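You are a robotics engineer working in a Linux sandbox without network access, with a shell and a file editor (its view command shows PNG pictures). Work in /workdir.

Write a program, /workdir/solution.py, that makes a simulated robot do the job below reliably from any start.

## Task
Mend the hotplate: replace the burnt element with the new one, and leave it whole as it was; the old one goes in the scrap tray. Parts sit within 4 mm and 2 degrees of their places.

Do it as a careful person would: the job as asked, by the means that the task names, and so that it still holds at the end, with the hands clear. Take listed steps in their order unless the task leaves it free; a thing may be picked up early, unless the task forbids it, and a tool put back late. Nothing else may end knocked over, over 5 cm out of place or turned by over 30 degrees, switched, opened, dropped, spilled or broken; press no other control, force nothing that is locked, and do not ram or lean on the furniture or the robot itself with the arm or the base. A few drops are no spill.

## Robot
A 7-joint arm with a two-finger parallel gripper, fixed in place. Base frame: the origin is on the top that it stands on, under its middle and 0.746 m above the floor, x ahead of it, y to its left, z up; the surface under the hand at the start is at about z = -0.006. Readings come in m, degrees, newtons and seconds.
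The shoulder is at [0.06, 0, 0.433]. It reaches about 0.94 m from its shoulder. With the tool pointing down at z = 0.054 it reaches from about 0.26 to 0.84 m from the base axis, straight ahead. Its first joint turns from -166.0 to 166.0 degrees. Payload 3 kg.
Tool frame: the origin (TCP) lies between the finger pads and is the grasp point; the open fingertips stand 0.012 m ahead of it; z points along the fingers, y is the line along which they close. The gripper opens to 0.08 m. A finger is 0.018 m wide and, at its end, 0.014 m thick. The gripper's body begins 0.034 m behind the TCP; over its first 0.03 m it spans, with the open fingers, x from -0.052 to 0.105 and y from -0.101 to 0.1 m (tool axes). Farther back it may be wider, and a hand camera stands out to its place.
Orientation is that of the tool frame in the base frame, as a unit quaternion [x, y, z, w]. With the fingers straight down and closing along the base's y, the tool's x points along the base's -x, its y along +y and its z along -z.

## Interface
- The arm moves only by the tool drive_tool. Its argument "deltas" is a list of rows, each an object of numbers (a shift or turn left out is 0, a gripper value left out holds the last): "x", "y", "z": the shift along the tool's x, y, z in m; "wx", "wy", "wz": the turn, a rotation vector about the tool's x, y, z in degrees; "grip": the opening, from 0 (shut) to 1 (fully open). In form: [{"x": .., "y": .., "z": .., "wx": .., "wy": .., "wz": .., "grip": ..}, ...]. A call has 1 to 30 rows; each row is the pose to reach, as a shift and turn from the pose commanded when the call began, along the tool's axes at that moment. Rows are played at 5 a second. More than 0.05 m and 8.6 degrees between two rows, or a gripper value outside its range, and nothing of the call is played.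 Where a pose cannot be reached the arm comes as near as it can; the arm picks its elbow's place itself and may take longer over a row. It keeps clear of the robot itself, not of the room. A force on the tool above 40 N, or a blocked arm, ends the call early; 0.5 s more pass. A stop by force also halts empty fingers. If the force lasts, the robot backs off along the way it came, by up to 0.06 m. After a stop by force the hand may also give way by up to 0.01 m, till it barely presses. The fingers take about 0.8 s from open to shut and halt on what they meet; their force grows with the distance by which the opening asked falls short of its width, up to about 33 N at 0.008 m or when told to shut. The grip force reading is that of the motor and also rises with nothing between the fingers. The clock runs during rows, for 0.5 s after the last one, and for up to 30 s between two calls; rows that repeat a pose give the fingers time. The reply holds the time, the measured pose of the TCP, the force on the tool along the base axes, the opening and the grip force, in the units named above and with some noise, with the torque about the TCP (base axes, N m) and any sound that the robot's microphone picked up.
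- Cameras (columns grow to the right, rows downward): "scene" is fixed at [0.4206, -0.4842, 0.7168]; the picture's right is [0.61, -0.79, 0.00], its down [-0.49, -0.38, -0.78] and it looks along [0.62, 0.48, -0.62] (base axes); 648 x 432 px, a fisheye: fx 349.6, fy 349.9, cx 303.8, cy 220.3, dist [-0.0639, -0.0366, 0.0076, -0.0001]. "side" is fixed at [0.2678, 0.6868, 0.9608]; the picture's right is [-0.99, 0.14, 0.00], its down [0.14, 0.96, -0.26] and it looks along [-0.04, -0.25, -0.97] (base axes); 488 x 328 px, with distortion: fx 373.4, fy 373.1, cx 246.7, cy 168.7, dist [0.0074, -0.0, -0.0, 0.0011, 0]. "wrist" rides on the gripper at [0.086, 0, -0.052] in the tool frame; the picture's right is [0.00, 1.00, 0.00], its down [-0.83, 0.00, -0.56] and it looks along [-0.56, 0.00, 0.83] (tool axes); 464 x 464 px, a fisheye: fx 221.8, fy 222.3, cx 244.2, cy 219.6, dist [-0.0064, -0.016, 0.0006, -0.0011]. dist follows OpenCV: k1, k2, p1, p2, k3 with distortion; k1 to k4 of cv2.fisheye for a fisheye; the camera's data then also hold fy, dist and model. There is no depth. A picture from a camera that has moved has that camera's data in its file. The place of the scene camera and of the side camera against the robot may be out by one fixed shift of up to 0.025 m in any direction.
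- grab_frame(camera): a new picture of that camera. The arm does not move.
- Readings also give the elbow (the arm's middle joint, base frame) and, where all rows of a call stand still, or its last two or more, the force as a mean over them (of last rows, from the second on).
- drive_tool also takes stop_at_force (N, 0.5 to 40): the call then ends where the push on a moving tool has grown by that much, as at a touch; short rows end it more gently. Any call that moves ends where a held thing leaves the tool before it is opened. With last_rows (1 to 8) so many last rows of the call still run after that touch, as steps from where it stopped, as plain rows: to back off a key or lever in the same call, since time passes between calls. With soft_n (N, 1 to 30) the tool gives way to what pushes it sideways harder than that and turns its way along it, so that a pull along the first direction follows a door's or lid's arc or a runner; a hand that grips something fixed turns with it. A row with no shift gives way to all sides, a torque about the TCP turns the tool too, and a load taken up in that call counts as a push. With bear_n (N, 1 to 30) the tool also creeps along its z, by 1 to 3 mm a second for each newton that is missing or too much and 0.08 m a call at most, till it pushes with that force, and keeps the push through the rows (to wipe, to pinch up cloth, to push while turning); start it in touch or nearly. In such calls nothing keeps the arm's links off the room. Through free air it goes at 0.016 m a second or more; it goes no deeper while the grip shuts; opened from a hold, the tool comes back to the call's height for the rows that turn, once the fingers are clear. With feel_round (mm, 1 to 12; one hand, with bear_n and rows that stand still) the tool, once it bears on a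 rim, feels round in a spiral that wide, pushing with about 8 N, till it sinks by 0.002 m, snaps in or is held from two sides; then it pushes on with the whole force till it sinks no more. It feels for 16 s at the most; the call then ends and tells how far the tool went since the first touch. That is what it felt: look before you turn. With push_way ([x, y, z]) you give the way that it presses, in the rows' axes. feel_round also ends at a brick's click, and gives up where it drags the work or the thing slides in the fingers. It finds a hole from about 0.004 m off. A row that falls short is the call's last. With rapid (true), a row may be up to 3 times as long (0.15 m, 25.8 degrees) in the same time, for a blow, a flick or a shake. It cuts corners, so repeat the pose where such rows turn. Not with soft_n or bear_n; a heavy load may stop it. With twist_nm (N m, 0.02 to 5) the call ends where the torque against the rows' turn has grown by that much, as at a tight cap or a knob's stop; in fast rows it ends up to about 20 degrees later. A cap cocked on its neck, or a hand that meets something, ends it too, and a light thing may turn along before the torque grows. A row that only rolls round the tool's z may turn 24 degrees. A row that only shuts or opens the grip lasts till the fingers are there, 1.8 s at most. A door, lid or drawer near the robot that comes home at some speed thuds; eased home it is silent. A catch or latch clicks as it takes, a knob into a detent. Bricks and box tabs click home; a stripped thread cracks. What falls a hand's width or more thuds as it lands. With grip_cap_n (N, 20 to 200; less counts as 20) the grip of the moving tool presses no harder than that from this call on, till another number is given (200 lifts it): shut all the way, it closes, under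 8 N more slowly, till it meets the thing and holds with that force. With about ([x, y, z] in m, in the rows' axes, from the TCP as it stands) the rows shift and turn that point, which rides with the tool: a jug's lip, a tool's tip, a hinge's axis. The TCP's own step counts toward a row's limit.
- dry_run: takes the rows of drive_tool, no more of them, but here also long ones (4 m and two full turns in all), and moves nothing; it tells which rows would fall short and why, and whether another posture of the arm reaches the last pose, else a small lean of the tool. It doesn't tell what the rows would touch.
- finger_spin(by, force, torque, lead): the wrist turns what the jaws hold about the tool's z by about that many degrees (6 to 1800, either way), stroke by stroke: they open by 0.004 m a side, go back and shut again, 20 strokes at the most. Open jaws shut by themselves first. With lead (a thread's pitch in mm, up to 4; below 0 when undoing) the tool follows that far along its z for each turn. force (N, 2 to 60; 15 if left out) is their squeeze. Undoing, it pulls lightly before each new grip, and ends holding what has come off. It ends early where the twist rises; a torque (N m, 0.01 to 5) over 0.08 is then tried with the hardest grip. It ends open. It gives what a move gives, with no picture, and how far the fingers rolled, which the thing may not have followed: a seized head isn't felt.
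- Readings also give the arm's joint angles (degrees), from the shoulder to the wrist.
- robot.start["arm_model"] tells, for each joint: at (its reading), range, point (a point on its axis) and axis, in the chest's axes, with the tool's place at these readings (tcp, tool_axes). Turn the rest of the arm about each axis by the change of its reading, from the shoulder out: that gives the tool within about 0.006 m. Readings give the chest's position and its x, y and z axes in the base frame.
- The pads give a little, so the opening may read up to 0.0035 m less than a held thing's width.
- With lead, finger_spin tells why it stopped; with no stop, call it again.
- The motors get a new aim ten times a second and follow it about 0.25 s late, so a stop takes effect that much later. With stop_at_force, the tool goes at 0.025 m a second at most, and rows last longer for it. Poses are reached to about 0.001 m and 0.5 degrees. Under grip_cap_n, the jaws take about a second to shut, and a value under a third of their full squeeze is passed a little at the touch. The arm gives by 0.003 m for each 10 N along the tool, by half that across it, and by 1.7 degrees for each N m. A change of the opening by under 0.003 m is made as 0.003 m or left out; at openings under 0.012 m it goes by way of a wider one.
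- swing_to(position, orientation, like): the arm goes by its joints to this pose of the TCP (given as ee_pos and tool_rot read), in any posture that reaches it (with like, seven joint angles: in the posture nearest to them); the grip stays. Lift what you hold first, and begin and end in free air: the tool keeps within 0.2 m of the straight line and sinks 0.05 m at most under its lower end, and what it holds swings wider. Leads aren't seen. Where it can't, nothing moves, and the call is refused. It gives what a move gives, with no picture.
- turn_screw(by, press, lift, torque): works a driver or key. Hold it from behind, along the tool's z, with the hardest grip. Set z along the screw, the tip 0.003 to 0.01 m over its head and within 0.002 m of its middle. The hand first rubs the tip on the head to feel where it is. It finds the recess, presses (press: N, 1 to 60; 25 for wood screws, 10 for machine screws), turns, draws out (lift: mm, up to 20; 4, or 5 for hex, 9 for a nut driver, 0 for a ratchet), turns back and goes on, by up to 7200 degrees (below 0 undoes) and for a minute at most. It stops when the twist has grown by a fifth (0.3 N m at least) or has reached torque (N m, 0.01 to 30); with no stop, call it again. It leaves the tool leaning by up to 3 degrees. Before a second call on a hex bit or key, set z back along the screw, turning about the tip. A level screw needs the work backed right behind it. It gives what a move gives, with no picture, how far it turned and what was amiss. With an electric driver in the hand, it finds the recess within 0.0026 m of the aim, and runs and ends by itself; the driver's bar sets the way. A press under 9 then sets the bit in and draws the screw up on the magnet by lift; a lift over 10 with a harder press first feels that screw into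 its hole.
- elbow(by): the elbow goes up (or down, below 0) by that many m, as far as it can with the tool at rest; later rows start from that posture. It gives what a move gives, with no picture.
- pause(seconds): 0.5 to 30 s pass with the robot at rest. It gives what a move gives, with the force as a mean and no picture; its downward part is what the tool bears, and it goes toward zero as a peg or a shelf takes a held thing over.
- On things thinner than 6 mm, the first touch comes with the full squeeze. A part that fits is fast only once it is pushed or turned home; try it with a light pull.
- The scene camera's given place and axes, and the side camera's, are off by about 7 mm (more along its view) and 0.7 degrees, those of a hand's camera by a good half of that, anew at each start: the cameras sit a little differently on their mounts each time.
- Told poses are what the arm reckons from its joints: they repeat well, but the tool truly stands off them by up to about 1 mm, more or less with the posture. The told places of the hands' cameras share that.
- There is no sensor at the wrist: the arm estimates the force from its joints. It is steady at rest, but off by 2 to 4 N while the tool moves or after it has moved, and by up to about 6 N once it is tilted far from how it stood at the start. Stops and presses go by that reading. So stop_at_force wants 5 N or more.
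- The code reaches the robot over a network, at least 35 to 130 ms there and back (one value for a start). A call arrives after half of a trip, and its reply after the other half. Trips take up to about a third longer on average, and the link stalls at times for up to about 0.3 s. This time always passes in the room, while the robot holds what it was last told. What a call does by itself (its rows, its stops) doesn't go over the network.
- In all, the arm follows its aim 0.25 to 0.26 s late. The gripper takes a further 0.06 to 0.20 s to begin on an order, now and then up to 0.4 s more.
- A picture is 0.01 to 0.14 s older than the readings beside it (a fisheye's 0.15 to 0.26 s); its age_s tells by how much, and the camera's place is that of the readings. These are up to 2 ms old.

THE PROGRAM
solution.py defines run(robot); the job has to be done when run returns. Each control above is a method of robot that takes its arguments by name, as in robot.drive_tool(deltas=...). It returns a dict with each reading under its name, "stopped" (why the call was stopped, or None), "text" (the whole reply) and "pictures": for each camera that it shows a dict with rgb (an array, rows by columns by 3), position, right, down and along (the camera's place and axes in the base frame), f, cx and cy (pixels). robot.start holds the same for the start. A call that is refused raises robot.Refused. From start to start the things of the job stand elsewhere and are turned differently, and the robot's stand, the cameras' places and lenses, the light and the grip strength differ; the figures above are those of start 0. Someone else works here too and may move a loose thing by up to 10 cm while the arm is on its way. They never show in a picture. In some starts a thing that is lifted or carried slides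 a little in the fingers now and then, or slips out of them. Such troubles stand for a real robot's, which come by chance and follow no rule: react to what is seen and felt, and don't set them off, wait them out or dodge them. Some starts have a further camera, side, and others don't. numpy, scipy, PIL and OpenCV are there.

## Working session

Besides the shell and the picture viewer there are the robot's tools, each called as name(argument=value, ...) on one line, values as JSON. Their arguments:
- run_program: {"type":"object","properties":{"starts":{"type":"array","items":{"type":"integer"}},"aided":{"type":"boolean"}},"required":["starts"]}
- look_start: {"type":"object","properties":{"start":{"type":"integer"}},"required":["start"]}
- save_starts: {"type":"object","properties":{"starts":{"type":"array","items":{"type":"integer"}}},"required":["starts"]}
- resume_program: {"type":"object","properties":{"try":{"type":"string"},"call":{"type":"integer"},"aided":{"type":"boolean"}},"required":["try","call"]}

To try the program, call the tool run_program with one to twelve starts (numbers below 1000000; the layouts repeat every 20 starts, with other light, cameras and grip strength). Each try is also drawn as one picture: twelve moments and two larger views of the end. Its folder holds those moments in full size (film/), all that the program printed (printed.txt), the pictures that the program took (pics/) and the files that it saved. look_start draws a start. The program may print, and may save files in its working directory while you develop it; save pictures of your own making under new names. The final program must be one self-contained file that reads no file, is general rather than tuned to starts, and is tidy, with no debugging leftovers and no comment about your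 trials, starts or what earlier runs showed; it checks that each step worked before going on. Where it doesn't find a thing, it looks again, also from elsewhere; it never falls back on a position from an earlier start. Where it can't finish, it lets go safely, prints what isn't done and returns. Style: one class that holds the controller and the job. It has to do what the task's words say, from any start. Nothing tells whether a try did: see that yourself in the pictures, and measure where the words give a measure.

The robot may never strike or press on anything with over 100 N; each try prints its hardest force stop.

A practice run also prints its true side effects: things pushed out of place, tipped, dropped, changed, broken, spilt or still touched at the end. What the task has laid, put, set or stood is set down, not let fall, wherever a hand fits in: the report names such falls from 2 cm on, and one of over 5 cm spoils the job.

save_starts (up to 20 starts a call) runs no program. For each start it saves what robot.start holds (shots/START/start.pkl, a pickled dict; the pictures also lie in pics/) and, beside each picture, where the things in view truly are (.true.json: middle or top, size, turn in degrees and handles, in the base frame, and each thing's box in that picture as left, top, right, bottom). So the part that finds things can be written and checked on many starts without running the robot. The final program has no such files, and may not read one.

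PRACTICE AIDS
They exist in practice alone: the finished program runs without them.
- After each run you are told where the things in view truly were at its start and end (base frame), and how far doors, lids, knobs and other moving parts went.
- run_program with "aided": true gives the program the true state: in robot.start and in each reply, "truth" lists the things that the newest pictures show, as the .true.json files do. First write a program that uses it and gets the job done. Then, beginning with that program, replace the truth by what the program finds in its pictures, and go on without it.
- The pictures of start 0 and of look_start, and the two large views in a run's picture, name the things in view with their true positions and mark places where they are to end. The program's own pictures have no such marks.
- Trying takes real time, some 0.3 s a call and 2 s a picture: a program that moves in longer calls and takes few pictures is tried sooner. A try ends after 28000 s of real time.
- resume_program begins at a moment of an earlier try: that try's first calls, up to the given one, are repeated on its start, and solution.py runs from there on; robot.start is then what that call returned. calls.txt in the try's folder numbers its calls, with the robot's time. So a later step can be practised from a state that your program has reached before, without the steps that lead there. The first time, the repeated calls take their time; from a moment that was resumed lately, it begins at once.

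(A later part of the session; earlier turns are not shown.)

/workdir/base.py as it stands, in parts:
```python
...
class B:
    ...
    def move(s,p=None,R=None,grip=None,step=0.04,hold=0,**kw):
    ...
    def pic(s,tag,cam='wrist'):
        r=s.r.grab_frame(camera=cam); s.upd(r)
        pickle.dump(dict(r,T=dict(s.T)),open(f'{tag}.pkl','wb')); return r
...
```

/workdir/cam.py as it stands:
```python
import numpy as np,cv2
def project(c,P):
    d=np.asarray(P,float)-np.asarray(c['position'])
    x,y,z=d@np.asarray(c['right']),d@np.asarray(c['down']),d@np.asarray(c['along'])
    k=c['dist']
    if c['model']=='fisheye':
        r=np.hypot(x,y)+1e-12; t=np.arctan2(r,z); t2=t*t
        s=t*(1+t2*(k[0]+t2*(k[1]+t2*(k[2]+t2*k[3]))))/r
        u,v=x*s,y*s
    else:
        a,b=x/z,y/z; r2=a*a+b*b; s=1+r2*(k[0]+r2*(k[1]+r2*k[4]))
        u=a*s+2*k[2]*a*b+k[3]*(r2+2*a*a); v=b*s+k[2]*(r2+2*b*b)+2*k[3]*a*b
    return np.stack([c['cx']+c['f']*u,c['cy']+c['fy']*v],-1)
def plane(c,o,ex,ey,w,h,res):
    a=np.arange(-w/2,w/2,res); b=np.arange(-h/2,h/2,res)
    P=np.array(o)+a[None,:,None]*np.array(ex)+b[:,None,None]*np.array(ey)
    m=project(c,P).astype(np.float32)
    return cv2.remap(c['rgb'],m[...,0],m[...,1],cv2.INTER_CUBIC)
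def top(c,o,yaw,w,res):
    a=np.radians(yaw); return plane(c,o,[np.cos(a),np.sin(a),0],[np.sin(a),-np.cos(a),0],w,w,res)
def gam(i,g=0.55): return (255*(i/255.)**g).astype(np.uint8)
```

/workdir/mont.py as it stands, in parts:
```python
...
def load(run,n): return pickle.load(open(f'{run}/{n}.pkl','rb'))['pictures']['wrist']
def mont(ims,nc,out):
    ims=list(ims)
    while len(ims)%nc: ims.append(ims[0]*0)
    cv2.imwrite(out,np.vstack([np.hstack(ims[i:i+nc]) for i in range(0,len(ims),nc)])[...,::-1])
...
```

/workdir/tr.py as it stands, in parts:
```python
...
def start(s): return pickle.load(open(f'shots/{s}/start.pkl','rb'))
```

run_program(starts=[0,1,2,3,7,9,10,13,14,15], aided=true)

```text
start 0: the program ran to its end; ended at 97 s after 85 calls; force stops 0; side effects: hotplate grid is still touched; picture: runs/004_start0/film.png
truly, at the start (base frame, m): pan grid middle [0.303, 0.447, 0.083], turned -95.0 degrees; new element middle [0.309, 0.215, 0.017], turned -81.0 degrees; burnt element middle [0.303, 0.447, 0.075], turned -95.0 degrees; hotplate scrap top [0.315, 0.682, 0.007], turned -95.0 degrees; hotplate case middle [0.298, 0.447, 0.038], turned -95.0 degrees; brown board middle [0.298, 0.447, -0.001], turned -95.0 degrees; scrap tray middle [0.315, 0.682, 0.017], turned -95.0 degrees; hotplate leaflet middle [0.563, 0.452, 0.127], turned -95.0 degrees
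truly, at the end (base frame, m): pan grid middle [0.304, 0.448, 0.232], turned -95.0 degrees; new element middle [0.303, 0.447, 0.076], turned -95.0 degrees; burnt element middle [0.316, 0.682, 0.021], turned -95.0 degrees; hotplate scrap top [0.315, 0.682, 0.007], turned -95.0 degrees; hotplate case middle [0.298, 0.447, 0.038], turned -95.0 degrees; brown board middle [0.298, 0.447, -0.001], turned -95.0 degrees; hotplate leaflet middle [0.563, 0.452, 0.127], turned -95.0 degrees; scrap tray middle [0.315, 0.682, 0.017], turned -95.0 degrees

start 1: the program ran to its end; ended at 97 s after 85 calls; force stops 0; side effects: none; picture: runs/004_start1/film.png
truly, at the start (base frame, m): pan grid middle [0.315, -0.347, 0.081], turned 168.0 degrees; new element middle [0.048, -0.347, 0.015], turned 101.0 degrees; burnt element middle [0.315, -0.347, 0.073], turned 168.0 degrees; hotplate scrap top [0.547, -0.387, 0.006], turned 168.0 degrees; hotplate case middle [0.316, -0.341, 0.036], turned 168.0 degrees; brown board middle [0.316, -0.342, -0.003], turned 168.0 degrees; hotplate leaflet middle [0.246, -0.605, 0.125], turned 168.0 degrees; scrap tray middle [0.547, -0.387, 0.016], turned 168.0 degrees
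truly, at the end (base frame, m): pan grid middle [0.315, -0.348, 0.081], turned 168.0 degrees; new element middle [0.315, -0.347, 0.075], turned 168.0 degrees; burnt element middle [0.547, -0.387, 0.019], turned 168.0 degrees; hotplate scrap top [0.547, -0.387, 0.006], turned 168.0 degrees; hotplate case middle [0.316, -0.341, 0.036], turned 168.0 degrees; brown board middle [0.316, -0.342, -0.003], turned 168.0 degrees; hotplate leaflet middle [0.246, -0.605, 0.125], turned 168.0 degrees; scrap tray middle [0.547, -0.387, 0.016], turned 168.0 degrees

start 2: the program ran to its end; ended at 101 s after 93 calls; force stops 8, the hardest at 203 N; side effects: none; picture: runs/004_start2/film.png
truly, at the start (base frame, m): pan grid middle [0.382, 0.332, 0.087], turned 5.0 degrees; new element middle [0.647, 0.306, 0.021], turned -87.0 degrees; burnt element middle [0.382, 0.332, 0.08], turned 5.0 degrees; hotplate scrap top [0.149, 0.299, 0.012], turned 5.0 degrees; hotplate case middle [0.383, 0.326, 0.042], turned 5.0 degrees; brown board middle [0.383, 0.327, 0.003], turned 5.0 degrees
truly, at the end (base frame, m): pan grid middle [0.197, 0.33, 0.057], turned 125.0 degrees; new element middle [0.384, 0.332, 0.107], turned 5.0 degrees; burnt element middle [0.384, 0.332, 0.08], turned 5.0 degrees; hotplate scrap top [0.132, 0.325, 0.012], turned 1.0 degrees; hotplate case middle [0.384, 0.327, 0.042], turned 5.0 degrees; brown board middle [0.383, 0.327, 0.003], turned 5.0 degrees; hotplate leaflet middle [0.342, 0.586, 0.132], turned 5.0 degrees; scrap tray middle [0.132, 0.325, 0.022], turned 1.0 degrees

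start 3: the program ran to its end; ended at 106 s after 85 calls; force stops 0; side effects: none; picture: runs/004_start3/film.png
truly, at the start (base frame, m): pan grid middle [0.519, 0.117, 0.081], turned -137.0 degrees; new element middle [0.36, -0.059, 0.015], turned -52.0 degrees; burnt element middle [0.519, 0.117, 0.073], turned -137.0 degrees; hotplate scrap top [0.684, 0.284, 0.005], turned -137.0 degrees; hotplate case middle [0.515, 0.121, 0.036], turned -137.0 degrees; brown board middle [0.515, 0.12, -0.003], turned -137.0 degrees; hotplate leaflet middle [0.723, -0.047, 0.125], turned -137.0 degrees; scrap tray middle [0.684, 0.284, 0.015], turned -137.0 degrees
truly, at the end (base frame, m): pan grid middle [0.52, 0.117, 0.081], turned -137.0 degrees; new element middle [0.519, 0.117, 0.074], turned -137.0 degrees; burnt element middle [0.683, 0.283, 0.019], turned -137.0 degrees; hotplate scrap top [0.684, 0.284, 0.005], turned -137.0 degrees; hotplate case middle [0.515, 0.121, 0.036], turned -137.0 degrees; brown board middle [0.515, 0.12, -0.003], turned -137.0 degrees; hotplate leaflet middle [0.723, -0.047, 0.125], turned -137.0 degrees; scrap tray middle [0.684, 0.284, 0.015], turned -137.0 degrees

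start 7: the program ran to its end; ended at 98 s after 85 calls; force stops 3, the hardest at 44 N; side effects: hotplate case was pushed out of place; picture: runs/004_start7/film.png
truly, at the start (base frame, m): pan grid middle [0.453, 0.167, 0.087], turned -174.0 degrees; new element middle [0.252, 0.259, 0.021], turned 179.0 degrees; burnt element middle [0.453, 0.167, 0.079], turned -174.0 degrees; hotplate scrap top [0.686, 0.201, 0.011], turned -174.0 degrees; hotplate leaflet middle [0.48, -0.086, 0.131], turned -174.0 degrees; gherkin middle [0.577, -0.294, 0.167], turned -4.0 degrees; gherkin middle [0.606, -0.3, 0.166], turned -44.0 degrees; open gherkin jar middle [0.588, -0.311, 0.178], turned -84.0 degrees; gherkin middle [0.571, -0.323, 0.169], turned 36.0 degrees; gherkin middle [0.6, -0.328, 0.164], turned -84.0 degrees; hotplate case middle [0.453, 0.173, 0.042], turned -174.0 degrees; tin lid middle [0.541, -0.437, 0.122], turned -84.0 degrees; brown board middle [0.453, 0.172, 0.003], turned -174.0 degrees
truly, at the end (base frame, m): pan grid middle [0.496, 0.188, 0.065], turned 177.0 degrees; new element middle [0.496, 0.174, 0.055], turned -173.0 degrees; burnt element middle [0.357, 0.148, 0.079], turned 177.0 degrees; hotplate scrap top [0.685, 0.202, 0.011], turned -174.0 degrees; hotplate case middle [0.358, 0.154, 0.042], turned 177.0 degrees; brown board middle [0.452, 0.172, 0.003], turned -174.0 degrees; hotplate leaflet middle [0.48, -0.086, 0.131], turned -174.0 degrees; scrap tray middle [0.685, 0.202, 0.021], turned -174.0 degrees

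start 9: the program ran to its end; ended at 119 s after 89 calls; force stops 0; side effects: none; picture: runs/004_start9/film.png
truly, at the start (base frame, m): pan grid middle [0.443, 0.25, 0.084], turned 6.0 degrees; new element middle [0.731, 0.329, 0.018], turned -161.0 degrees; burnt element middle [0.443, 0.25, 0.076], turned 6.0 degrees; hotplate scrap top [0.211, 0.217, 0.009], turned 6.0 degrees; hotplate leaflet middle [0.41, 0.508, 0.128], turned 4.0 degrees; gherkin middle [0.322, 0.712, 0.165], turned 176.0 degrees; gherkin middle [0.293, 0.717, 0.163], turned 136.0 degrees; open gherkin jar middle [0.31, 0.729, 0.175], turned 96.0 degrees; gherkin middle [0.327, 0.741, 0.166], turned -144.0 degrees; gherkin middle [0.299, 0.746, 0.162], turned 96.0 degrees; scrap tray middle [0.211, 0.217, 0.019], turned 6.0 degrees; hotplate case middle [0.444, 0.245, 0.039], turned 6.0 degrees; brown board middle [0.444, 0.245, 0.0], turned 6.0 degrees; tin lid middle [0.358, 0.855, 0.12], turned 96.0 degrees
truly, at the end (base frame, m): pan grid middle [0.443, 0.25, 0.084], turned 6.0 degrees; new element middle [0.444, 0.25, 0.077], turned 6.0 degrees; burnt element middle [0.212, 0.217, 0.022], turned 6.0 degrees; hotplate scrap top [0.211, 0.217, 0.009], turned 6.0 degrees; hotplate case middle [0.444, 0.245, 0.039], turned 6.0 degrees; brown board middle [0.444, 0.245, 0.0], turned 6.0 degrees; hotplate leaflet middle [0.41, 0.508, 0.128], turned 4.0 degrees; scrap tray middle [0.211, 0.217, 0.019], turned 6.0 degrees

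start 10: the program ran to its end; ended at 104 s after 94 calls; force stops 2, the hardest at 56 N; side effects: hotplate case was pushed out of place; hotplate grid is still touched; picture: runs/004_start10/film.png
truly, at the start (base frame, m): pan grid middle [0.504, 0.14, 0.08], turned 169.0 degrees; new element middle [0.321, 0.247, 0.014], turned -117.0 degrees; burnt element middle [0.504, 0.14, 0.072], turned 169.0 degrees; hotplate scrap top [0.737, 0.107, 0.005], turned 169.0 degrees; hotplate case middle [0.505, 0.145, 0.035], turned 169.0 degrees; brown board middle [0.505, 0.145, -0.004], turned 169.0 degrees
truly, at the end (base frame, m): pan grid middle [0.466, 0.155, 0.219], turned 150.0 degrees; new element middle [0.321, 0.247, 0.014], turned -117.0 degrees; burnt element middle [0.677, 0.119, 0.072], turned 166.0 degrees; hotplate scrap top [0.861, 0.086, 0.003], turned 166.0 degrees; brown board middle [0.505, 0.145, -0.004], turned 169.0 degrees; hotplate case middle [0.679, 0.124, 0.035], turned 167.0 degrees; hotplate leaflet middle [0.488, -0.122, 0.124], turned 168.0 degrees; scrap tray middle [0.861, 0.086, 0.013], turned 166.0 degrees

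start 13: the program ran to its end; ended at 108 s after 87 calls; force stops 0; side effects: none; picture: runs/004_start13/film.png
truly, at the start (base frame, m): pan grid middle [0.208, 0.435, 0.083], turned -121.0 degrees; new element middle [0.02, 0.318, 0.017], turned 62.0 degrees; burnt element middle [0.208, 0.435, 0.075], turned -121.0 degrees; hotplate scrap top [0.32, 0.642, 0.008], turned -121.0 degrees; hotplate case middle [0.204, 0.438, 0.038], turned -121.0 degrees; brown board middle [0.204, 0.437, -0.001], turned -121.0 degrees
truly, at the end (base frame, m): pan grid middle [0.207, 0.436, 0.083], turned -121.0 degrees; new element middle [0.208, 0.435, 0.076], turned -121.0 degrees; burnt element middle [0.321, 0.642, 0.021], turned -121.0 degrees; hotplate scrap top [0.32, 0.642, 0.008], turned -121.0 degrees; hotplate case middle [0.204, 0.438, 0.038], turned -121.0 degrees; brown board middle [0.204, 0.437, -0.001], turned -121.0 degrees; hotplate leaflet middle [0.423, 0.289, 0.127], turned -121.0 degrees; scrap tray middle [0.32, 0.642, 0.018], turned -121.0 degrees

start 14: the program ran to its end; ended at 103 s after 89 calls; force stops 0; side effects: none; picture: runs/004_start14/film.png
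truly, at the start (base frame, m): pan grid middle [0.536, 0.176, 0.08], turned -13.0 degrees; new element middle [0.77, 0.062, 0.014], turned -105.0 degrees; burnt element middle [0.536, 0.176, 0.072], turned -13.0 degrees; hotplate scrap top [0.305, 0.221, 0.005], turned -13.0 degrees
truly, at the end (base frame, m): pan grid middle [0.536, 0.176, 0.08], turned -13.0 degrees; new element middle [0.536, 0.176, 0.073], turned -14.0 degrees; burnt element middle [0.306, 0.221, 0.018], turned -14.0 degrees; hotplate scrap top [0.305, 0.221, 0.005], turned -13.0 degrees; hotplate case middle [0.534, 0.171, 0.035], turned -13.0 degrees; brown board middle [0.535, 0.171, -0.004], turned -13.0 degrees; hotplate leaflet middle [0.604, 0.428, 0.124], turned -14.0 degrees; scrap tray middle [0.305, 0.221, 0.015], turned -13.0 degrees

start 15: the program ran to its end; ended at 116 s after 86 calls; force stops 0; side effects: hotplate grid is still touched; picture: runs/004_start15/film.png
truly, at the start (base frame, m): pan grid middle [0.358, -0.012, 0.084], turned -129.0 degrees; new element middle [0.212, -0.268, 0.018], turned 101.0 degrees; burnt element middle [0.358, -0.012, 0.076], turned -129.0 degrees; hotplate scrap top [0.497, 0.178, 0.009], turned -129.0 degrees; hotplate leaflet middle [0.557, -0.171, 0.128], turned -129.0 degrees; seamer head middle [0.643, -0.631, 0.341], slid to 0.0 (shut 0.0, open 0.076); gherkin middle [0.773, -0.248, 0.165], turned 41.0 degrees; gherkin middle [0.79, -0.273, 0.166], turned 81.0 degrees; seaming roller middle [0.694, -0.653, 0.319], turned to 0.0 degrees (shut 0.0, open 360.0); open gherkin jar middle [0.793, -0.252, 0.175], turned -39.0 degrees; gherkin middle [0.797, -0.232, 0.163], turned 1.0 degrees; hotplate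 case middle [0.354, -0.008, 0.039], turned -129.0 degrees
truly, at the end (base frame, m): pan grid middle [0.358, -0.011, 0.238], turned -129.0 degrees; new element middle [0.358, -0.012, 0.077], turned -129.0 degrees; burnt element middle [0.498, 0.177, 0.022], turned -129.0 degrees; hotplate scrap top [0.497, 0.178, 0.009], turned -129.0 degrees; hotplate case middle [0.354, -0.008, 0.039], turned -129.0 degrees; brown board middle [0.354, -0.009, 0.0], turned -129.0 degrees; hotplate leaflet middle [0.557, -0.171, 0.128], turned -129.0 degrees; scrap tray middle [0.497, 0.178, 0.019], turned -129.0 degrees
truly, parts that move: seamer head slides from 0 (shut) to 76 (open) mm: 0 at the start, 0 to 0 on the way, 0 at the end; seaming roller turns from 0 (shut) to 360 (open) degrees: 0 at the start, 0 to 0 on the way, 0 at the end
```

```bash
cd /workdir; f(){ sed -E 's/ err .* F / F /; s/ T \[[^]]*\]//; s/the force on the tool changed by as much.*got/touch/' $1 | grep -v '^cal' | cut -c1-190; }; f runs/004_start0/log.txt | tail -22; for s in 2 7 10; do echo == $s; f runs/004_start$s/log.txt | head -20; done
```

```text
    new element [0.303, 0.447, 0.076] -95.0 0 [0.062, 0.09] hand [0.3028 0.4468 0.088 ] 75.0
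push t 74.5 pos [0.3029, 0.4471, 0.0877] F [-4.2, -4.8, 11.4] w 0.0252 32.7 [71.8, 35.0, -7.7, 130.8, 16.9, 15.2, -25.8]
    new element [0.303, 0.448, 0.076] -95.0 0 [0.062, 0.09] hand [0.3028 0.4468 0.083 ] 75.0
    new element [0.303, 0.447, 0.076] -95.0 0 [0.063, 0.09] hand [0.303 0.447 0.131] 75.0
resync [-0.0005  0.0001 -0.0011]
    pan grid [0.04, 0.47, 0.016] -95.0 0 [-0.006, 0.037] hand [0.04  0.47  0.081] 85.0
resync [ 0.0009 -0.0002  0.0002]
shut t 85.6 pos [0.0404, 0.4702, 0.036] F [-2.0, -1.4, 2.1] w 0.029 32.9 [96.4, 40.8, -1.7, 134.4, 11.7, 4.8, -1.4]
resync [ 0.0001 -0.0007  0.0004]
up t 87.3 pos [0.0401, 0.4693, 0.1414] F [-1.0, -0.3, -5.8] w 0.029 32.7 [102.3, 22.5, -8.0, 141.5, 10.2, 16.3, 0.2]
resync [-0.0006  0.0007  0.0002]
over t 90.7 pos [0.3031, 0.4476, 0.1208] F [-0.7, -1.7, -4.9] w 0.029 33.5 [71.0, 29.5, -7.6, 133.0, 12.1, 17.8, -32.1]
    pan grid [0.303, 0.448, 0.101] -95.0 0 [0.079, 0.122] hand [0.303 0.447 0.121] 85.0
STOP stopped in row 11: touch
01, 0.0001, 1.0]]
stopped in row 11: touch ["joints allow a turn about the tool's z of", 'stopped in row 11']
set t 93.5 pos [0.3041, 0.4475, 0.1029] F [-1.5, -2.0, -5.9] w 0.029 33.3 [69.9, 32.4, -6.6, 131.9, 12.6, 16.0, -32.6]
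resync [-0.0016 -0.0004 -0.0018]
    pan grid [0.302, 0.448, 0.13] -95.0 1 [0.107, 0.153] hand [0.3014 0.4466 0.1592] 85.0
    new element [0.303, 0.447, 0.076] -95.0 0 [0.063, 0.09] hand [0.3014 0.4466 0.1592] 85.0
goal [0.303 0.447 0.061] -95.0
resync [ 0.0009 -0.0007 -0.0001]
== 2
resync [-0.0001  0.0002  0.0007]
resync [-0.0006 -0.0001 -0.0009]
resync [ 0.0006 -0.0003 -0.0001]
shut t 22.2 pos [0.3817, 0.332, 0.1086] F [-1.0, -0.9, 0.5] w 0.0291 32.1 [37.0, 27.6, 6.2, 141.1, -14.5, 11.7, -38.2]
up t 23.4 pos [0.3817, 0.3321, 0.1363] F [-0.1, 0.2, -6.8] w 0.0291 32.3 [34.9, 22.8, 8.6, 142.6, -13.0, 15.2, -39.5]
    pan grid [0.382, 0.332, 0.115] 5.0 0 [0.094, 0.137] hand [0.382 0.332 0.136] 95.0
resync [-0.0002  0.0004  0.0008]
resync [-0.0003 -0.0005 -0.0007]
over t 27.0 pos [0.4347, 0.0701, 0.0533] F [0.3, 0.6, -5.3] w 0.0291 32.1 [9.4, 33.9, -2.9, 150.6, -19.3, -4.8, -68.7]
    pan grid [0.435, 0.07, 0.032] 5.0 0 [0.011, 0.054] hand [0.4347 0.0701 0.0533] 95.0
STOP stopped in row 9: touch
0.0, 1.0]]
stopped in row 9: touch ["joints allow a turn about the tool's z of", 'stopped in row 9']
set t 29.4 pos [0.4352, 0.0707, 0.0416] F [-1.6, -0.5, -5.9] w 0.0291 32.0 [10.1, 36.4, -3.4, 149.3, -19.2, -6.2, -68.5]
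resync [-0.0001 -0.0002 -0.0019]
    pan grid [0.435, 0.071, 0.082] 5.0 0 [0.06, 0.104] hand [0.4349 0.0704 0.1041] 95.0
resync [ 0.0001 -0.0001  0.0026]
STOP stopped in row 6: the force on the tool passed its limit at 41 N (the readings are from after the stop); the commanded pose is now the measured one
0.0, 1.0]]
stops so far: 1, the hardest at 41 N
== 7
resync [-0.0007 -0.0002  0.0001]
resync [0.0009 0.0002 0.0003]
resync [-0.001  -0.0004 -0.0007]
resync [0.0001 0.0004 0.0009]
shut t 22.0 pos [0.4532, 0.1672, 0.1064] F [-0.6, -0.8, 1.7] w 0.029 29.3 [22.8, 25.2, 0.1, 147.6, -0.9, 7.2, -72.0]
up t 23.2 pos [0.4528, 0.1667, 0.1345] F [-0.3, 0.0, -4.1] w 0.029 28.5 [22.4, 19.7, 0.4, 149.2, -1.1, 11.1, -72.0]
    pan grid [0.453, 0.167, 0.116] -174.0 0 [0.094, 0.137] hand [0.453 0.167 0.135] 96.0
resync [ 0.0008  0.0003 -0.0005]
resync [-0.0006 -0.0004  0.0004]
over t 26.9 pos [0.4247, 0.4301, 0.0534] F [-0.8, -1.5, -6.6] w 0.029 29.6 [48.2, 44.4, 1.2, 117.8, -3.0, 17.8, -44.0]
    pan grid [0.424, 0.431, 0.034] -174.0 0 [0.012, 0.056] hand [0.4247 0.4301 0.0534] 96.0
STOP stopped in row 9: touch
001, 1.0]]
stopped in row 9: touch ["joints allow a turn about the tool's z of", 'stopped in row 9']
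set t 29.4 pos [0.4254, 0.4303, 0.0394] F [1.3, -1.8, -3.3] w 0.029 28.5 [48.2, 46.6, 1.1, 116.5, -3.2, 16.9, -43.9]
resync [-0.0002 -0.0001 -0.0011]
    pan grid [0.424, 0.432, 0.078] -174.0 0 [0.056, 0.1] hand [0.4251 0.4304 0.1039] 96.0
resync [-0.0001 -0.0001 -0.0012]
resync [ 0.0011  0.0005 -0.0007]
0.0, 1.0]]
== 10
resync [-0.0002 -0.0007  0.0002]
resync [-0.0007  0.0005 -0.0001]
resync [ 0.0007 -0.0004  0.0003]
resync [0.0005 0.0005 0.    ]
resync [-0.0009  0.0002 -0.0003]
resync [-0.0003 -0.0007 -0.0003]
shut t 22.0 pos [0.5046, 0.1402, 0.101] F [0.7, 0.2, 2.7] w 0.029 38.2 [19.1, 28.9, -1.0, 140.3, 3.5, 10.8, -64.3]
resync [ 0.0006  0.0005 -0.0002]
up t 23.2 pos [0.5046, 0.1405, 0.1288] F [-1.0, 0.8, -4.6] w 0.029 39.3 [19.3, 24.0, -1.3, 141.8, 3.0, 14.2, -63.9]
    pan grid [0.505, 0.141, 0.108] 169.0 0 [0.086, 0.13] hand [0.5046 0.1405 0.1288] 79.0
over t 26.7 pos [0.555, 0.4, 0.0472] F [-0.6, 1.2, -2.7] w 0.029 39.2 [40.4, 52.6, -1.4, 100.7, 3.0, 26.6, -42.2]
    pan grid [0.555, 0.4, 0.026] 169.0 0 [0.004, 0.048] hand [0.5546 0.4001 0.047 ] 79.0
STOP stopped in row 10: touch
01, 0.0001, 1.0]]
stopped in row 10: touch ["joints allow a turn about the tool's z of", 'stopped in row 10']
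set t 29.4 pos [0.5548, 0.4004, 0.0344] F [0.1, 0.1, -3.2] w 0.029 38.7 [40.3, 54.4, -1.3, 99.5, 2.8, 26.0, -42.0]
resync [-0.0002 -0.0006 -0.0025]
    pan grid [0.555, 0.401, 0.07] 169.0 1 [0.047, 0.094] hand [0.5544 0.3995 0.0965] 79.0
resync [-0.0007  0.0006  0.0003]
resync [-0.     -0.0006  0.0015]
```

```bash
cd /workdir; python3 -c "
from cam import *; from mont import *
ims=[gam(load('runs/004_start%d'%s,n)['rgb'][200:420,90:390],.6) for s,n in [(0,'p2'),(0,'p3'),(15,'p3'),(7,'g4'),(1,'w0'),(1,'n4')]]
mont([cv2.resize(i,None,fx=2,fy=2,interpolation=cv2.INTER_CUBIC) for i in ims],3,'pics/m.png')"
```

```text
(no output)
```

View /workdir/pics/m.png

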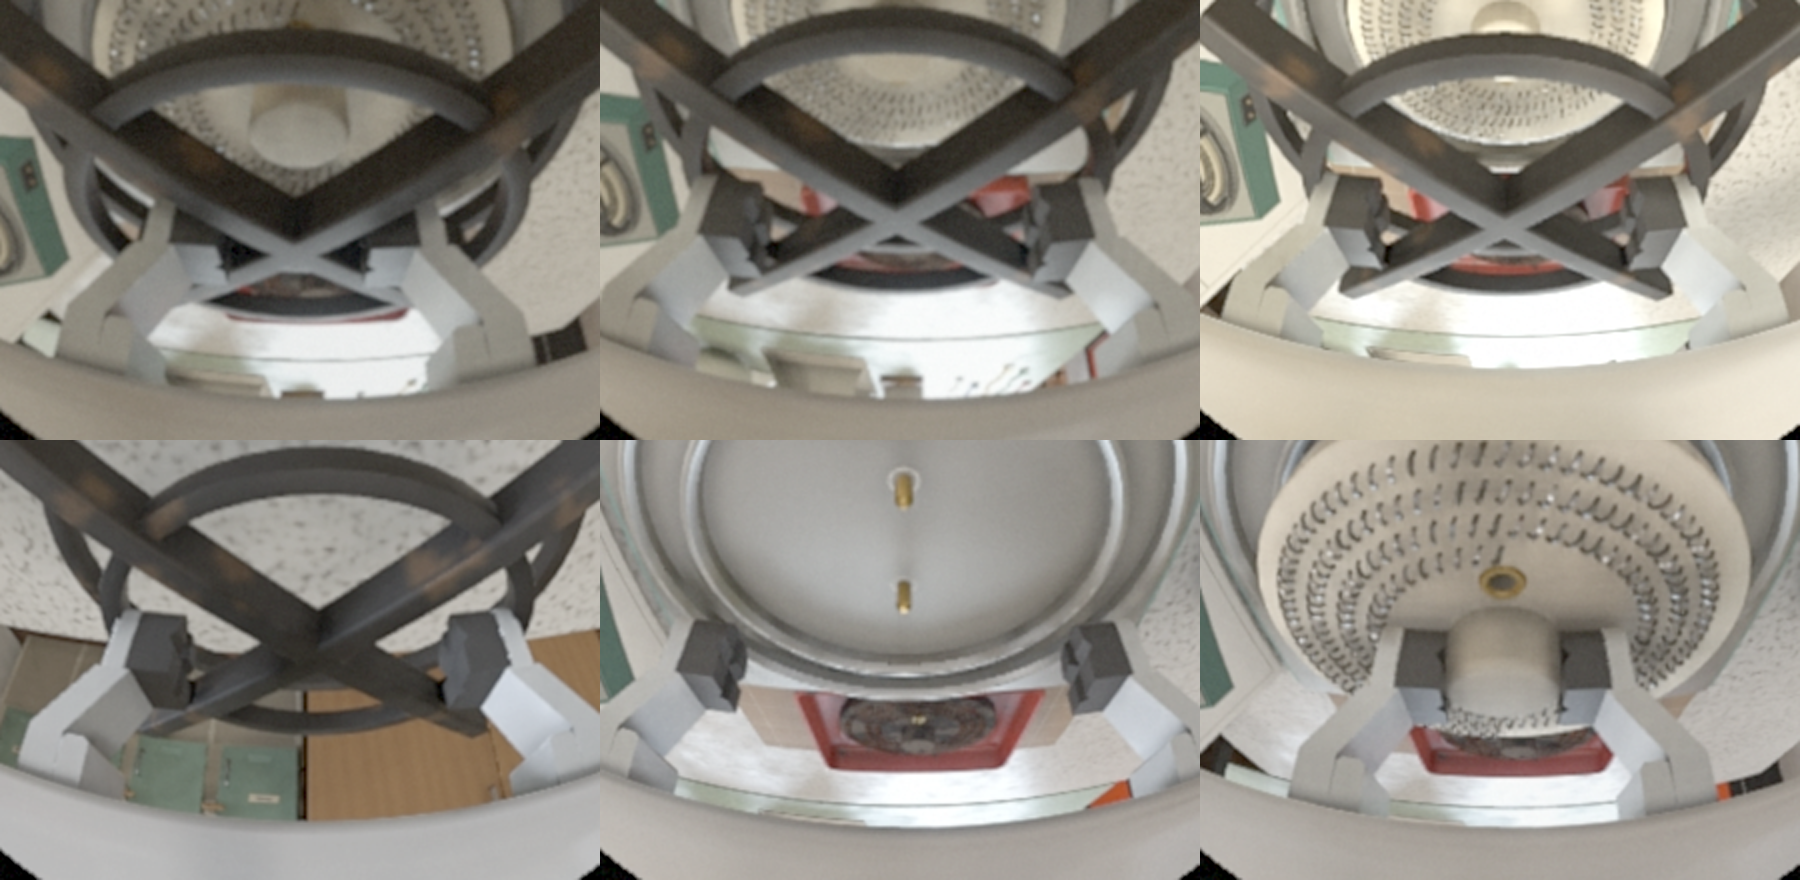

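```bash
cd /workdir; f(){ sed -E 's/ err .* F / F /; s/ T \[[^]]*\]//; s/the force on the tool changed by as much.*got/touch/' $1 | grep -v '^cal' | cut -c1-190; }; for s in 9 14; do echo == $s; f runs/004_start$s/log.txt | grep -E '^    |^push'; done; tail -32 runs/004_start1/calls.txt | cut -c1-130 | head -16
```

```text
== 9
    pan grid [0.443, 0.25, 0.113] 6.0 0 [0.091, 0.134] hand [0.4433 0.2503 0.1336] 6.0
    pan grid [0.471, -0.012, 0.03] 6.0 0 [0.008, 0.052] hand [ 0.4713 -0.0122  0.0508] 6.0
    pan grid [0.471, -0.013, 0.017] 6.0 0 [-0.004, 0.039] hand [ 0.4699 -0.0131  0.1031] 6.0
    burnt element [0.443, 0.25, 0.106] 6.0 0 [0.093, 0.12] hand [0.443 0.25  0.118] 186.0
    burnt element [0.211, 0.218, 0.055] 6.0 0 [0.041, 0.068] hand [0.2106 0.2174 0.0668] 186.0
    burnt element [0.212, 0.217, 0.022] 6.0 0 [0.009, 0.036] hand [0.211 0.217 0.143] 186.0
    new element [0.731, 0.329, 0.018] -161.0 0 [0.005, 0.032] hand [0.4435 0.2495 0.213 ] 186.0
    new element [0.731, 0.329, 0.018] -161.0 0 [0.005, 0.032] hand [0.7302 0.3286 0.0623] -11.0
    new element [0.731, 0.329, 0.018] -161.0 0 [0.005, 0.032] hand [0.731  0.329  0.0305] -11.0
    new element [0.731, 0.329, 0.105] -161.0 0 [0.092, 0.119] hand [0.731 0.329 0.118] -11.0
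    new element [0.443, 0.25, 0.094] 6.0 0 [0.08, 0.107] hand [0.443 0.25  0.106] 156.0
    new element [0.443, 0.25, 0.078] 6.0 0 [0.064, 0.091] hand [0.4429 0.2504 0.09  ] 156.0
push t 92.3 pos [0.4434, 0.2507, 0.0898] F [-3.5, -2.8, 12.2] w 0.0252 37.4 [21.7, 31.0, 7.3, 140.1, -22.6, 10.0, -105.5]
    new element [0.444, 0.25, 0.077] 6.0 0 [0.064, 0.091] hand [0.4429 0.2504 0.085 ] 156.0
    new element [0.444, 0.25, 0.077] 6.0 0 [0.064, 0.091] hand [0.443 0.25  0.133] 156.0
    pan grid [0.471, -0.013, 0.017] 6.0 0 [-0.004, 0.039] hand [ 0.471 -0.013  0.083] 6.0
    pan grid [0.443, 0.25, 0.103] 6.0 0 [0.081, 0.124] hand [0.443 0.25  0.123] 6.0
    pan grid [0.443, 0.25, 0.084] 6.0 0 [0.063, 0.106] hand [0.443 0.25  0.163] 6.0
    new element [0.444, 0.25, 0.077] 6.0 0 [0.064, 0.091] hand [0.443 0.25  0.163] 6.0
== 14
    pan grid [0.535, 0.176, 0.108] -13.0 0 [0.087, 0.13] hand [0.5354 0.1759 0.1283] 77.0
    pan grid [0.476, -0.083, 0.027] -13.0 0 [0.006, 0.049] hand [ 0.4764 -0.0822  0.047 ] 77.0
    pan grid [0.445, -0.077, 0.013] -15.0 0 [-0.008, 0.035] hand [ 0.4758 -0.0821  0.0998] 77.0
    burnt element [0.536, 0.177, 0.102] -14.0 0 [0.088, 0.115] hand [0.5363 0.1767 0.1137] 77.0
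    burnt element [0.305, 0.221, 0.052] -13.0 0 [0.039, 0.066] hand [0.3054 0.2217 0.0641] 77.0
    burnt element [0.306, 0.221, 0.018] -14.0 0 [0.005, 0.032] hand [0.305 0.221 0.139] 77.0
    new element [0.77, 0.062, 0.014] -105.0 0 [0.001, 0.028] hand [0.5364 0.1756 0.2081] 77.0
    new element [0.77, 0.062, 0.014] -105.0 0 [0.001, 0.028] hand [0.7703 0.062  0.0582] 35.0
    new element [0.769, 0.062, 0.014] -105.0 0 [0.001, 0.028] hand [0.77   0.062  0.0265] 35.0
    new element [0.769, 0.062, 0.1] -105.0 0 [0.087, 0.114] hand [0.7694 0.062  0.1136] 35.0
    new element [0.536, 0.176, 0.089] -14.0 0 [0.075, 0.103] hand [0.536 0.176 0.102] 127.0
    new element [0.536, 0.176, 0.074] -14.0 0 [0.06, 0.087] hand [0.5362 0.1764 0.0866] 127.0
push t 77.0 pos [0.5364, 0.1766, 0.0864] F [-3.7, -1.0, 8.0] w 0.0252 38.2 [19.7, 34.7, 0.5, 131.3, -1.4, 14.2, -105.4]
    new element [0.536, 0.177, 0.073] -14.0 0 [0.06, 0.087] hand [0.5362 0.1764 0.0816] 127.0
    new element [0.536, 0.176, 0.073] -14.0 0 [0.06, 0.087] hand [0.5353 0.1757 0.1286] 127.0
    pan grid [0.393, -0.063, 0.013] -15.0 0 [-0.008, 0.035] hand [ 0.445 -0.077  0.079] 75.0
    pan grid [0.393, -0.063, 0.013] -15.0 0 [-0.008, 0.035] hand [ 0.393 -0.063  0.079] 75.0
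    pan grid [0.536, 0.176, 0.098] -13.0 0 [0.076, 0.12] hand [0.536 0.176 0.119] 77.0
    pan grid [0.536, 0.176, 0.08] -13.0 0 [0.059, 0.102] hand [0.5352 0.176  0.1585] 77.0
    new element [0.536, 0.176, 0.073] -14.0 0 [0.06, 0.087] hand [0.5352 0.176  0.1585] 77.0
54 60.0 s drive_tool
55 61.5 s drive_tool
56 62.9 s drive_tool
57 62.9 s grab_frame
58 64.5 s drive_tool
59 64.5 s grab_frame
60 66.9 s drive_tool
61 68.1 s drive_tool
62 68.1 s grab_frame
63 71.7 s drive_tool
64 71.8 s grab_frame
65 73.9 s drive_tool
66 74.7 s drive_tool
67 76.0 s drive_tool
68 77.2 s drive_tool
69 77.2 s grab_frame
```

```bash
cd /workdir; cat > e4.py <<'E'
def run(robot):
    r=robot.pause(seconds=0.5); robot.start.update(r)
    b=B(robot); b.pic('x')
    def tr(tag,n='new element'): t=b.T[n]; r=b.last; print(tag,t['centre'],t['yaw'],t['tilt'],t['foot_top_z'],'cmd',np.round(b.p[2],4),r['ee_pos'],r['contact_force'],r['ft_torque'],r['text'][r['text'].find('chest axes'):].split(']]')[1][:80].strip())
    tr('s'); p=b.p.copy()
    for z in np.r_[np.arange(.099,.076,-.0015),np.arange(.08,.096,.002)]:
        b.move([p[0],p[1],z],step=.003,hold=2); tr('')
    for z in np.r_[np.arange(.092,.078,-.002),.087]:
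        b.move([p[0],p[1],z],step=.003,hold=2); tr('')
    b.move(grip=.55,hold=2); tr('open'); b.move(b.p+[0,0,.03]); tr('up')
E
cat base.py e4.py > solution.py
```

```text
(no output)
```

resume_program(try="runs/004_start1", call=68, aided=true)

```text
start 1: the program ran to its end; ended at 120 s after 36 calls; force stops 0; side effects: none; picture: runs/005_start1/film.png
truly, at the start (base frame, m): pan grid middle [0.315, -0.347, 0.081], turned 168.0 degrees; new element middle [0.048, -0.347, 0.015], turned 101.0 degrees; burnt element middle [0.315, -0.347, 0.073], turned 168.0 degrees; hotplate scrap top [0.547, -0.387, 0.006], turned 168.0 degrees; hotplate case middle [0.316, -0.341, 0.036], turned 168.0 degrees; brown board middle [0.316, -0.342, -0.003], turned 168.0 degrees; hotplate leaflet middle [0.246, -0.605, 0.125], turned 168.0 degrees; scrap tray middle [0.547, -0.387, 0.016], turned 168.0 degrees
truly, at the end (base frame, m): pan grid middle [0.429, -0.1, 0.014], turned 168.0 degrees; new element middle [0.315, -0.347, 0.073], turned 168.0 degrees; burnt element middle [0.547, -0.387, 0.019], turned 168.0 degrees; hotplate scrap top [0.547, -0.387, 0.006], turned 168.0 degrees; hotplate case middle [0.316, -0.341, 0.036], turned 168.0 degrees; brown board middle [0.316, -0.342, -0.003], turned 168.0 degrees; scrap tray middle [0.547, -0.387, 0.016], turned 168.0 degrees; hotplate leaflet middle [0.246, -0.605, 0.125], turned 168.0 degrees
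8, -0.3474, 0.085] [-1.7, 3.2, 16.7] [0.25, 0.03, -0.04] 
 [0.315, -0.347, 0.074] 168.0 0 [0.061, 0.088] cmd 0.078 [0.3148, -0.3474, 0.0849] [-2.1, 4.1, 19.6] [0.26, 0.04, -0.04] 
 [0.316, -0.347, 0.074] 168.0 0 [0.061, 0.088] cmd 0.0765 [0.3149, -0.3474, 0.0849] [-2.6, 4.9, 22.4] [0.26, 0.06, -0.05] 
 [0.315, -0.347, 0.074] 168.0 0 [0.061, 0.088] cmd 0.08 [0.3148, -0.3475, 0.085] [-1.2, 2.8, 14.4] [0.23, 0.02, -0.05] 
 [0.316, -0.347, 0.074] 168.0 0 [0.061, 0.088] cmd 0.082 [0.3149, -0.3474, 0.0851] [-2.4, 0.9, 9.1] [0.2, 0.01, -0.01] 
 [0.315, -0.347, 0.075] 168.0 0 [0.061, 0.088] cmd 0.084 [0.3147, -0.3474, 0.0851] [-1.5, -0.6, 3.8] [0.17, -0.02, -0.02] 
 [0.315, -0.347, 0.075] 168.0 0 [0.061, 0.088] cmd 0.086 [0.3144, -0.3472, 0.0857] [0.0, -0.7, -0.4] [0.06, 0.14, -0.06] 
 [0.315, -0.347, 0.075] 168.0 0 [0.061, 0.088] cmd 0.088 [0.3144, -0.3472, 0.0879] [0.7, -0.6, -1.9] [0.05, 0.16, -0.04] 
 [0.315, -0.347, 0.075] 168.0 0 [0.061, 0.088] cmd 0.09 [0.3145, -0.347, 0.0896] [0.4, -0.4, -1.6] [0.05, 0.17, -0.06] 
 [0.315, -0.347, 0.075] 168.0 0 [0.061, 0.088] cmd 0.092 [0.3145, -0.347, 0.0917] [0.2, -0.4, -2.3] [0.04, 0.09, -0.09] 
 [0.315, -0.347, 0.075] 168.0 0 [0.061, 0.088] cmd 0.094 [0.3145, -0.3469, 0.0935] [-0.5, -0.7, -2.5] [0.03, 0.05, -0.11] 
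 [0.315, -0.347, 0.075] 168.0 0 [0.061, 0.088] cmd 0.092 [0.3145, -0.3471, 0.0917] [-0.1, -0.3, -0.6] [-0.02, 0.05, -0.03] 
 [0.315, -0.347, 0.075] 168.0 0 [0.061, 0.088] cmd 0.09 [0.3145, -0.3473, 0.09] [-0.4, -0.5, 0.1] [-0.01, 0.04, -0.01] 
 [0.315, -0.347, 0.075] 168.0 0 [0.061, 0.088] cmd 0.088 [0.3143, -0.347, 0.0876] [-0.7, -1.1, 1.4] [0.08, 0.01, 0.0] 
 [0.315, -0.347, 0.075] 168.0 0 [0.061, 0.088] cmd 0.086 [0.3142, -0.347, 0.0858] [-0.6, -0.6, 1.6] [0.05, 0.05, 0.02] 
 [0.315, -0.347, 0.074] 168.0 0 [0.061, 0.088] cmd 0.084 [0.3145, -0.347, 0.0852] [-2.9, 1.7, 12.1] [0.05, -0.11, 0.03] 
 [0.315, -0.347, 0.073] 168.0 0 [0.06, 0.087] cmd 0.082 [0.3145, -0.3471, 0.0842] [-3.1, -0.2, 8.4] [0.2, -0.1, 0.01] heard: snap
 [0.315, -0.347, 0.073] 168.0 0 [0.06, 0.087] cmd 0.08 [0.3145, -0.3471, 0.0842] [-3.9, 1.0, 13.2] [0.21, -0.09, 0.02] 
 [0.315, -0.347, 0.073] 168.0 0 [0.06, 0.087] cmd 0.087 [0.3144, -0.347, 0.0866] [-0.7, -1.5, -0.2] [0.11, -0.03, -0.04] 
open [0.315, -0.347, 0.073] 168.0 0 [0.06, 0.087] cmd 0.087 [0.3145, -0.347, 0.0865] [-0.7, -1.7, -0.1] [0.13, -0.03, -0.03] 
up [0.315, -0.347, 0.073] 168.0 0 [0.06, 0.087] cmd 0.117 [0.3141, -0.3468, 0.1169] [-1.4, -0.2, 0.0] [-0.04, -0.05, -0.1]
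```

```bash
cd /workdir; cat runs/005*/printed.txt
```

```text
s [0.315, -0.347, 0.075] 168.0 0 [0.061, 0.088] cmd 0.1298 [0.315, -0.3472, 0.1298] [1.3, 0.0, -0.3] [-0.12, 0.29, -0.13] 
 [0.315, -0.347, 0.075] 168.0 0 [0.061, 0.088] cmd 0.099 [0.3147, -0.3469, 0.0986] [-1.7, -0.6, 0.7] [-0.03, -0.13, -0.06] 
 [0.315, -0.347, 0.075] 168.0 0 [0.061, 0.088] cmd 0.0975 [0.3147, -0.3471, 0.0973] [-1.2, -0.2, 0.4] [-0.07, 0.0, -0.12] 
 [0.315, -0.347, 0.075] 168.0 0 [0.061, 0.088] cmd 0.096 [0.3149, -0.347, 0.0963] [-1.2, -0.6, 0.0] [-0.04, 0.0, -0.13] 
 [0.315, -0.347, 0.075] 168.0 0 [0.061, 0.088] cmd 0.0945 [0.3147, -0.347, 0.0942] [-1.3, -0.8, 0.4] [0.03, -0.07, -0.13] 
 [0.315, -0.347, 0.075] 168.0 0 [0.061, 0.088] cmd 0.093 [0.3148, -0.3473, 0.0929] [-1.4, -0.8, 1.1] [0.06, -0.13, -0.07] 
 [0.315, -0.347, 0.075] 168.0 0 [0.061, 0.088] cmd 0.0915 [0.3149, -0.3471, 0.0916] [-1.7, -1.5, 1.2] [0.21, -0.09, -0.01] 
 [0.315, -0.347, 0.075] 168.0 0 [0.061, 0.088] cmd 0.09 [0.3149, -0.3471, 0.0899] [-2.1, -1.8, 0.9] [0.24, -0.13, 0.0] 
 [0.315, -0.347, 0.075] 168.0 0 [0.061, 0.088] cmd 0.0885 [0.315, -0.347, 0.0886] [-1.7, -2.1, 0.8] [0.28, -0.09, 0.01] 
 [0.315, -0.347, 0.075] 168.0 0 [0.061, 0.088] cmd 0.087 [0.3148, -0.347, 0.0871] [-1.2, -2.0, 0.9] [0.29, -0.01, -0.01] 
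 [0.315, -0.347, 0.075] 168.0 0 [0.061, 0.088] cmd 0.0855 [0.3148, -0.3471, 0.0854] [-0.8, -1.0, 0.7] [0.15, 0.03, 0.0] 
 [0.315, -0.347, 0.075] 168.0 0 [0.061, 0.088] cmd 0.084 [0.3143, -0.3472, 0.0852] [-0.3, -0.7, 2.9] [0.18, -0.02, -0.01] 
 [0.315, -0.347, 0.074] 168.0 0 [0.061, 0.088] cmd 0.0825 [0.3145, -0.3473, 0.0851] [-1.7, 0.8, 8.6] [0.19, 0.01, -0.02] 
 [0.315, -0.347, 0.074] 168.0 0 [0.061, 0.088] cmd 0.081 [0.3148, -0.3474, 0.085] [-2.6, 1.5, 11.5] [0.22, 0.01, -0.01] 
 [0.315, -0.347, 0.074] 168.0 0 [0.061, 0.088] cmd 0.0795 [0.3148, -0.3474, 0.085] [-1.7, 3.2, 16.7] [0.25, 0.03, -0.04] 
 [0.315, -0.347, 0.074] 168.0 0 [0.061, 0.088] cmd 0.078 [0.3148, -0.3474, 0.0849] [-2.1, 4.1, 19.6] [0.26, 0.04, -0.04] 
 [0.316, -0.347, 0.074] 168.0 0 [0.061, 0.088] cmd 0.0765 [0.3149, -0.3474, 0.0849] [-2.6, 4.9, 22.4] [0.26, 0.06, -0.05] 
 [0.315, -0.347, 0.074] 168.0 0 [0.061, 0.088] cmd 0.08 [0.3148, -0.3475, 0.085] [-1.2, 2.8, 14.4] [0.23, 0.02, -0.05] 
 [0.316, -0.347, 0.074] 168.0 0 [0.061, 0.088] cmd 0.082 [0.3149, -0.3474, 0.0851] [-2.4, 0.9, 9.1] [0.2, 0.01, -0.01] 
 [0.315, -0.347, 0.075] 168.0 0 [0.061, 0.088] cmd 0.084 [0.3147, -0.3474, 0.0851] [-1.5, -0.6, 3.8] [0.17, -0.02, -0.02] 
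 [0.315, -0.347, 0.075] 168.0 0 [0.061, 0.088] cmd 0.086 [0.3144, -0.3472, 0.0857] [0.0, -0.7, -0.4] [0.06, 0.14, -0.06] 
 [0.315, -0.347, 0.075] 168.0 0 [0.061, 0.088] cmd 0.088 [0.3144, -0.3472, 0.0879] [0.7, -0.6, -1.9] [0.05, 0.16, -0.04] 
 [0.315, -0.347, 0.075] 168.0 0 [0.061, 0.088] cmd 0.09 [0.3145, -0.347, 0.0896] [0.4, -0.4, -1.6] [0.05, 0.17, -0.06] 
 [0.315, -0.347, 0.075] 168.0 0 [0.061, 0.088] cmd 0.092 [0.3145, -0.347, 0.0917] [0.2, -0.4, -2.3] [0.04, 0.09, -0.09] 
 [0.315, -0.347, 0.075] 168.0 0 [0.061, 0.088] cmd 0.094 [0.3145, -0.3469, 0.0935] [-0.5, -0.7, -2.5] [0.03, 0.05, -0.11] 
 [0.315, -0.347, 0.075] 168.0 0 [0.061, 0.088] cmd 0.092 [0.3145, -0.3471, 0.0917] [-0.1, -0.3, -0.6] [-0.02, 0.05, -0.03] 
 [0.315, -0.347, 0.075] 168.0 0 [0.061, 0.088] cmd 0.09 [0.3145, -0.3473, 0.09] [-0.4, -0.5, 0.1] [-0.01, 0.04, -0.01] 
 [0.315, -0.347, 0.075] 168.0 0 [0.061, 0.088] cmd 0.088 [0.3143, -0.347, 0.0876] [-0.7, -1.1, 1.4] [0.08, 0.01, 0.0] 
 [0.315, -0.347, 0.075] 168.0 0 [0.061, 0.088] cmd 0.086 [0.3142, -0.347, 0.0858] [-0.6, -0.6, 1.6] [0.05, 0.05, 0.02] 
 [0.315, -0.347, 0.074] 168.0 0 [0.061, 0.088] cmd 0.084 [0.3145, -0.347, 0.0852] [-2.9, 1.7, 12.1] [0.05, -0.11, 0.03] 
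 [0.315, -0.347, 0.073] 168.0 0 [0.06, 0.087] cmd 0.082 [0.3145, -0.3471, 0.0842] [-3.1, -0.2, 8.4] [0.2, -0.1, 0.01] heard: snap
 [0.315, -0.347, 0.073] 168.0 0 [0.06, 0.087] cmd 0.08 [0.3145, -0.3471, 0.0842] [-3.9, 1.0, 13.2] [0.21, -0.09, 0.02] 
 [0.315, -0.347, 0.073] 168.0 0 [0.06, 0.087] cmd 0.087 [0.3144, -0.347, 0.0866] [-0.7, -1.5, -0.2] [0.11, -0.03, -0.04] 
open [0.315, -0.347, 0.073] 168.0 0 [0.06, 0.087] cmd 0.087 [0.3145, -0.347, 0.0865] [-0.7, -1.7, -0.1] [0.13, -0.03, -0.03] 
up [0.315, -0.347, 0.073] 168.0 0 [0.06, 0.087] cmd 0.117 [0.3141, -0.3468, 0.1169] [-1.4, -0.2, 0.0] [-0.04, -0.05, -0.1] 
```

```bash
cd /workdir; cat > e4.py <<'E'
def run(robot):
    r=robot.pause(seconds=0.5); robot.start.update(r)
    b=B(robot); b.pic('x'); f=open('log.txt','w')
    def tr(tag,n='new element'): t=b.T[n]; r=b.last; print(tag,t['yaw'],t['foot_top_z'][0],'cmd',np.round(b.p[2],4),r['ee_pos'][2],r['contact_force'],r['text'][r['text'].find('chest axes'):].split(']]')[1][:80].strip(),[k for k in r if k not in robot.start],file=f,flush=True)
    tr('s'); p=b.p.copy(); z0=b.T['hotplate case']['foot_top_z'][0]+.058
    b.move([p[0],p[1],z0+.03],step=.003)
    for z in np.r_[np.arange(.028,.012,-.0015),np.arange(.022,.034,.0015)]:
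        b.move([p[0],p[1],z0+z],step=.003,hold=2); tr('')
E
cat base.py e4.py > solution.py; for s in 0 1 3 9 13; do echo $s $(grep grab runs/004_start$s/calls.txt | tail -7 | head -1); done
```

```text
0 62 69.1 s grab_frame
1 62 68.1 s grab_frame
3 62 75.3 s grab_frame
9 66 86.5 s grab_frame
13 64 80.5 s grab_frame
```

resume_program(try="runs/004_start1", call=62, aided=true)

```text
start 1: the program ran to its end; ended at 95 s after 23 calls; force stops 0; side effects: hotplate new is still touched; picture: runs/006_start1/film.png
truly, at the start (base frame, m): pan grid middle [0.315, -0.347, 0.081], turned 168.0 degrees; new element middle [0.048, -0.347, 0.015], turned 101.0 degrees; burnt element middle [0.315, -0.347, 0.073], turned 168.0 degrees; hotplate scrap top [0.547, -0.387, 0.006], turned 168.0 degrees; hotplate case middle [0.316, -0.341, 0.036], turned 168.0 degrees; brown board middle [0.316, -0.342, -0.003], turned 168.0 degrees; hotplate leaflet middle [0.246, -0.605, 0.125], turned 168.0 degrees; scrap tray middle [0.547, -0.387, 0.016], turned 168.0 degrees
truly, at the end (base frame, m): pan grid middle [0.429, -0.1, 0.014], turned 168.0 degrees; new element middle [0.314, -0.346, 0.078], turned 168.0 degrees; burnt element middle [0.547, -0.387, 0.019], turned 168.0 degrees; hotplate scrap top [0.547, -0.387, 0.006], turned 168.0 degrees; hotplate case middle [0.315, -0.341, 0.041], turned 168.0 degrees; brown board middle [0.316, -0.342, -0.003], turned 168.0 degrees; scrap tray middle [0.547, -0.387, 0.016], turned 168.0 degrees; hotplate leaflet middle [0.246, -0.605, 0.125], turned 168.0 degrees
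```

resume_program(try="runs/004_start0", call=62, aided=true)

```text
start 0: the program ran to its end; ended at 96 s after 23 calls; force stops 0; side effects: hotplate new is still touched; picture: runs/007_start0/film.png
truly, at the start (base frame, m): pan grid middle [0.303, 0.447, 0.083], turned -95.0 degrees; new element middle [0.309, 0.215, 0.017], turned -81.0 degrees; burnt element middle [0.303, 0.447, 0.075], turned -95.0 degrees; hotplate scrap top [0.315, 0.682, 0.007], turned -95.0 degrees; hotplate case middle [0.298, 0.447, 0.038], turned -95.0 degrees; brown board middle [0.298, 0.447, -0.001], turned -95.0 degrees; scrap tray middle [0.315, 0.682, 0.017], turned -95.0 degrees; hotplate leaflet middle [0.563, 0.452, 0.127], turned -95.0 degrees
truly, at the end (base frame, m): pan grid middle [0.04, 0.47, 0.016], turned -95.0 degrees; new element middle [0.303, 0.448, 0.079], turned -95.0 degrees; burnt element middle [0.316, 0.682, 0.021], turned -95.0 degrees; hotplate scrap top [0.315, 0.682, 0.007], turned -95.0 degrees; hotplate case middle [0.298, 0.448, 0.042], turned -95.0 degrees; brown board middle [0.298, 0.448, -0.001], turned -95.0 degrees; scrap tray middle [0.315, 0.682, 0.017], turned -95.0 degrees; hotplate leaflet middle [0.563, 0.452, 0.127], turned -95.0 degrees
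```

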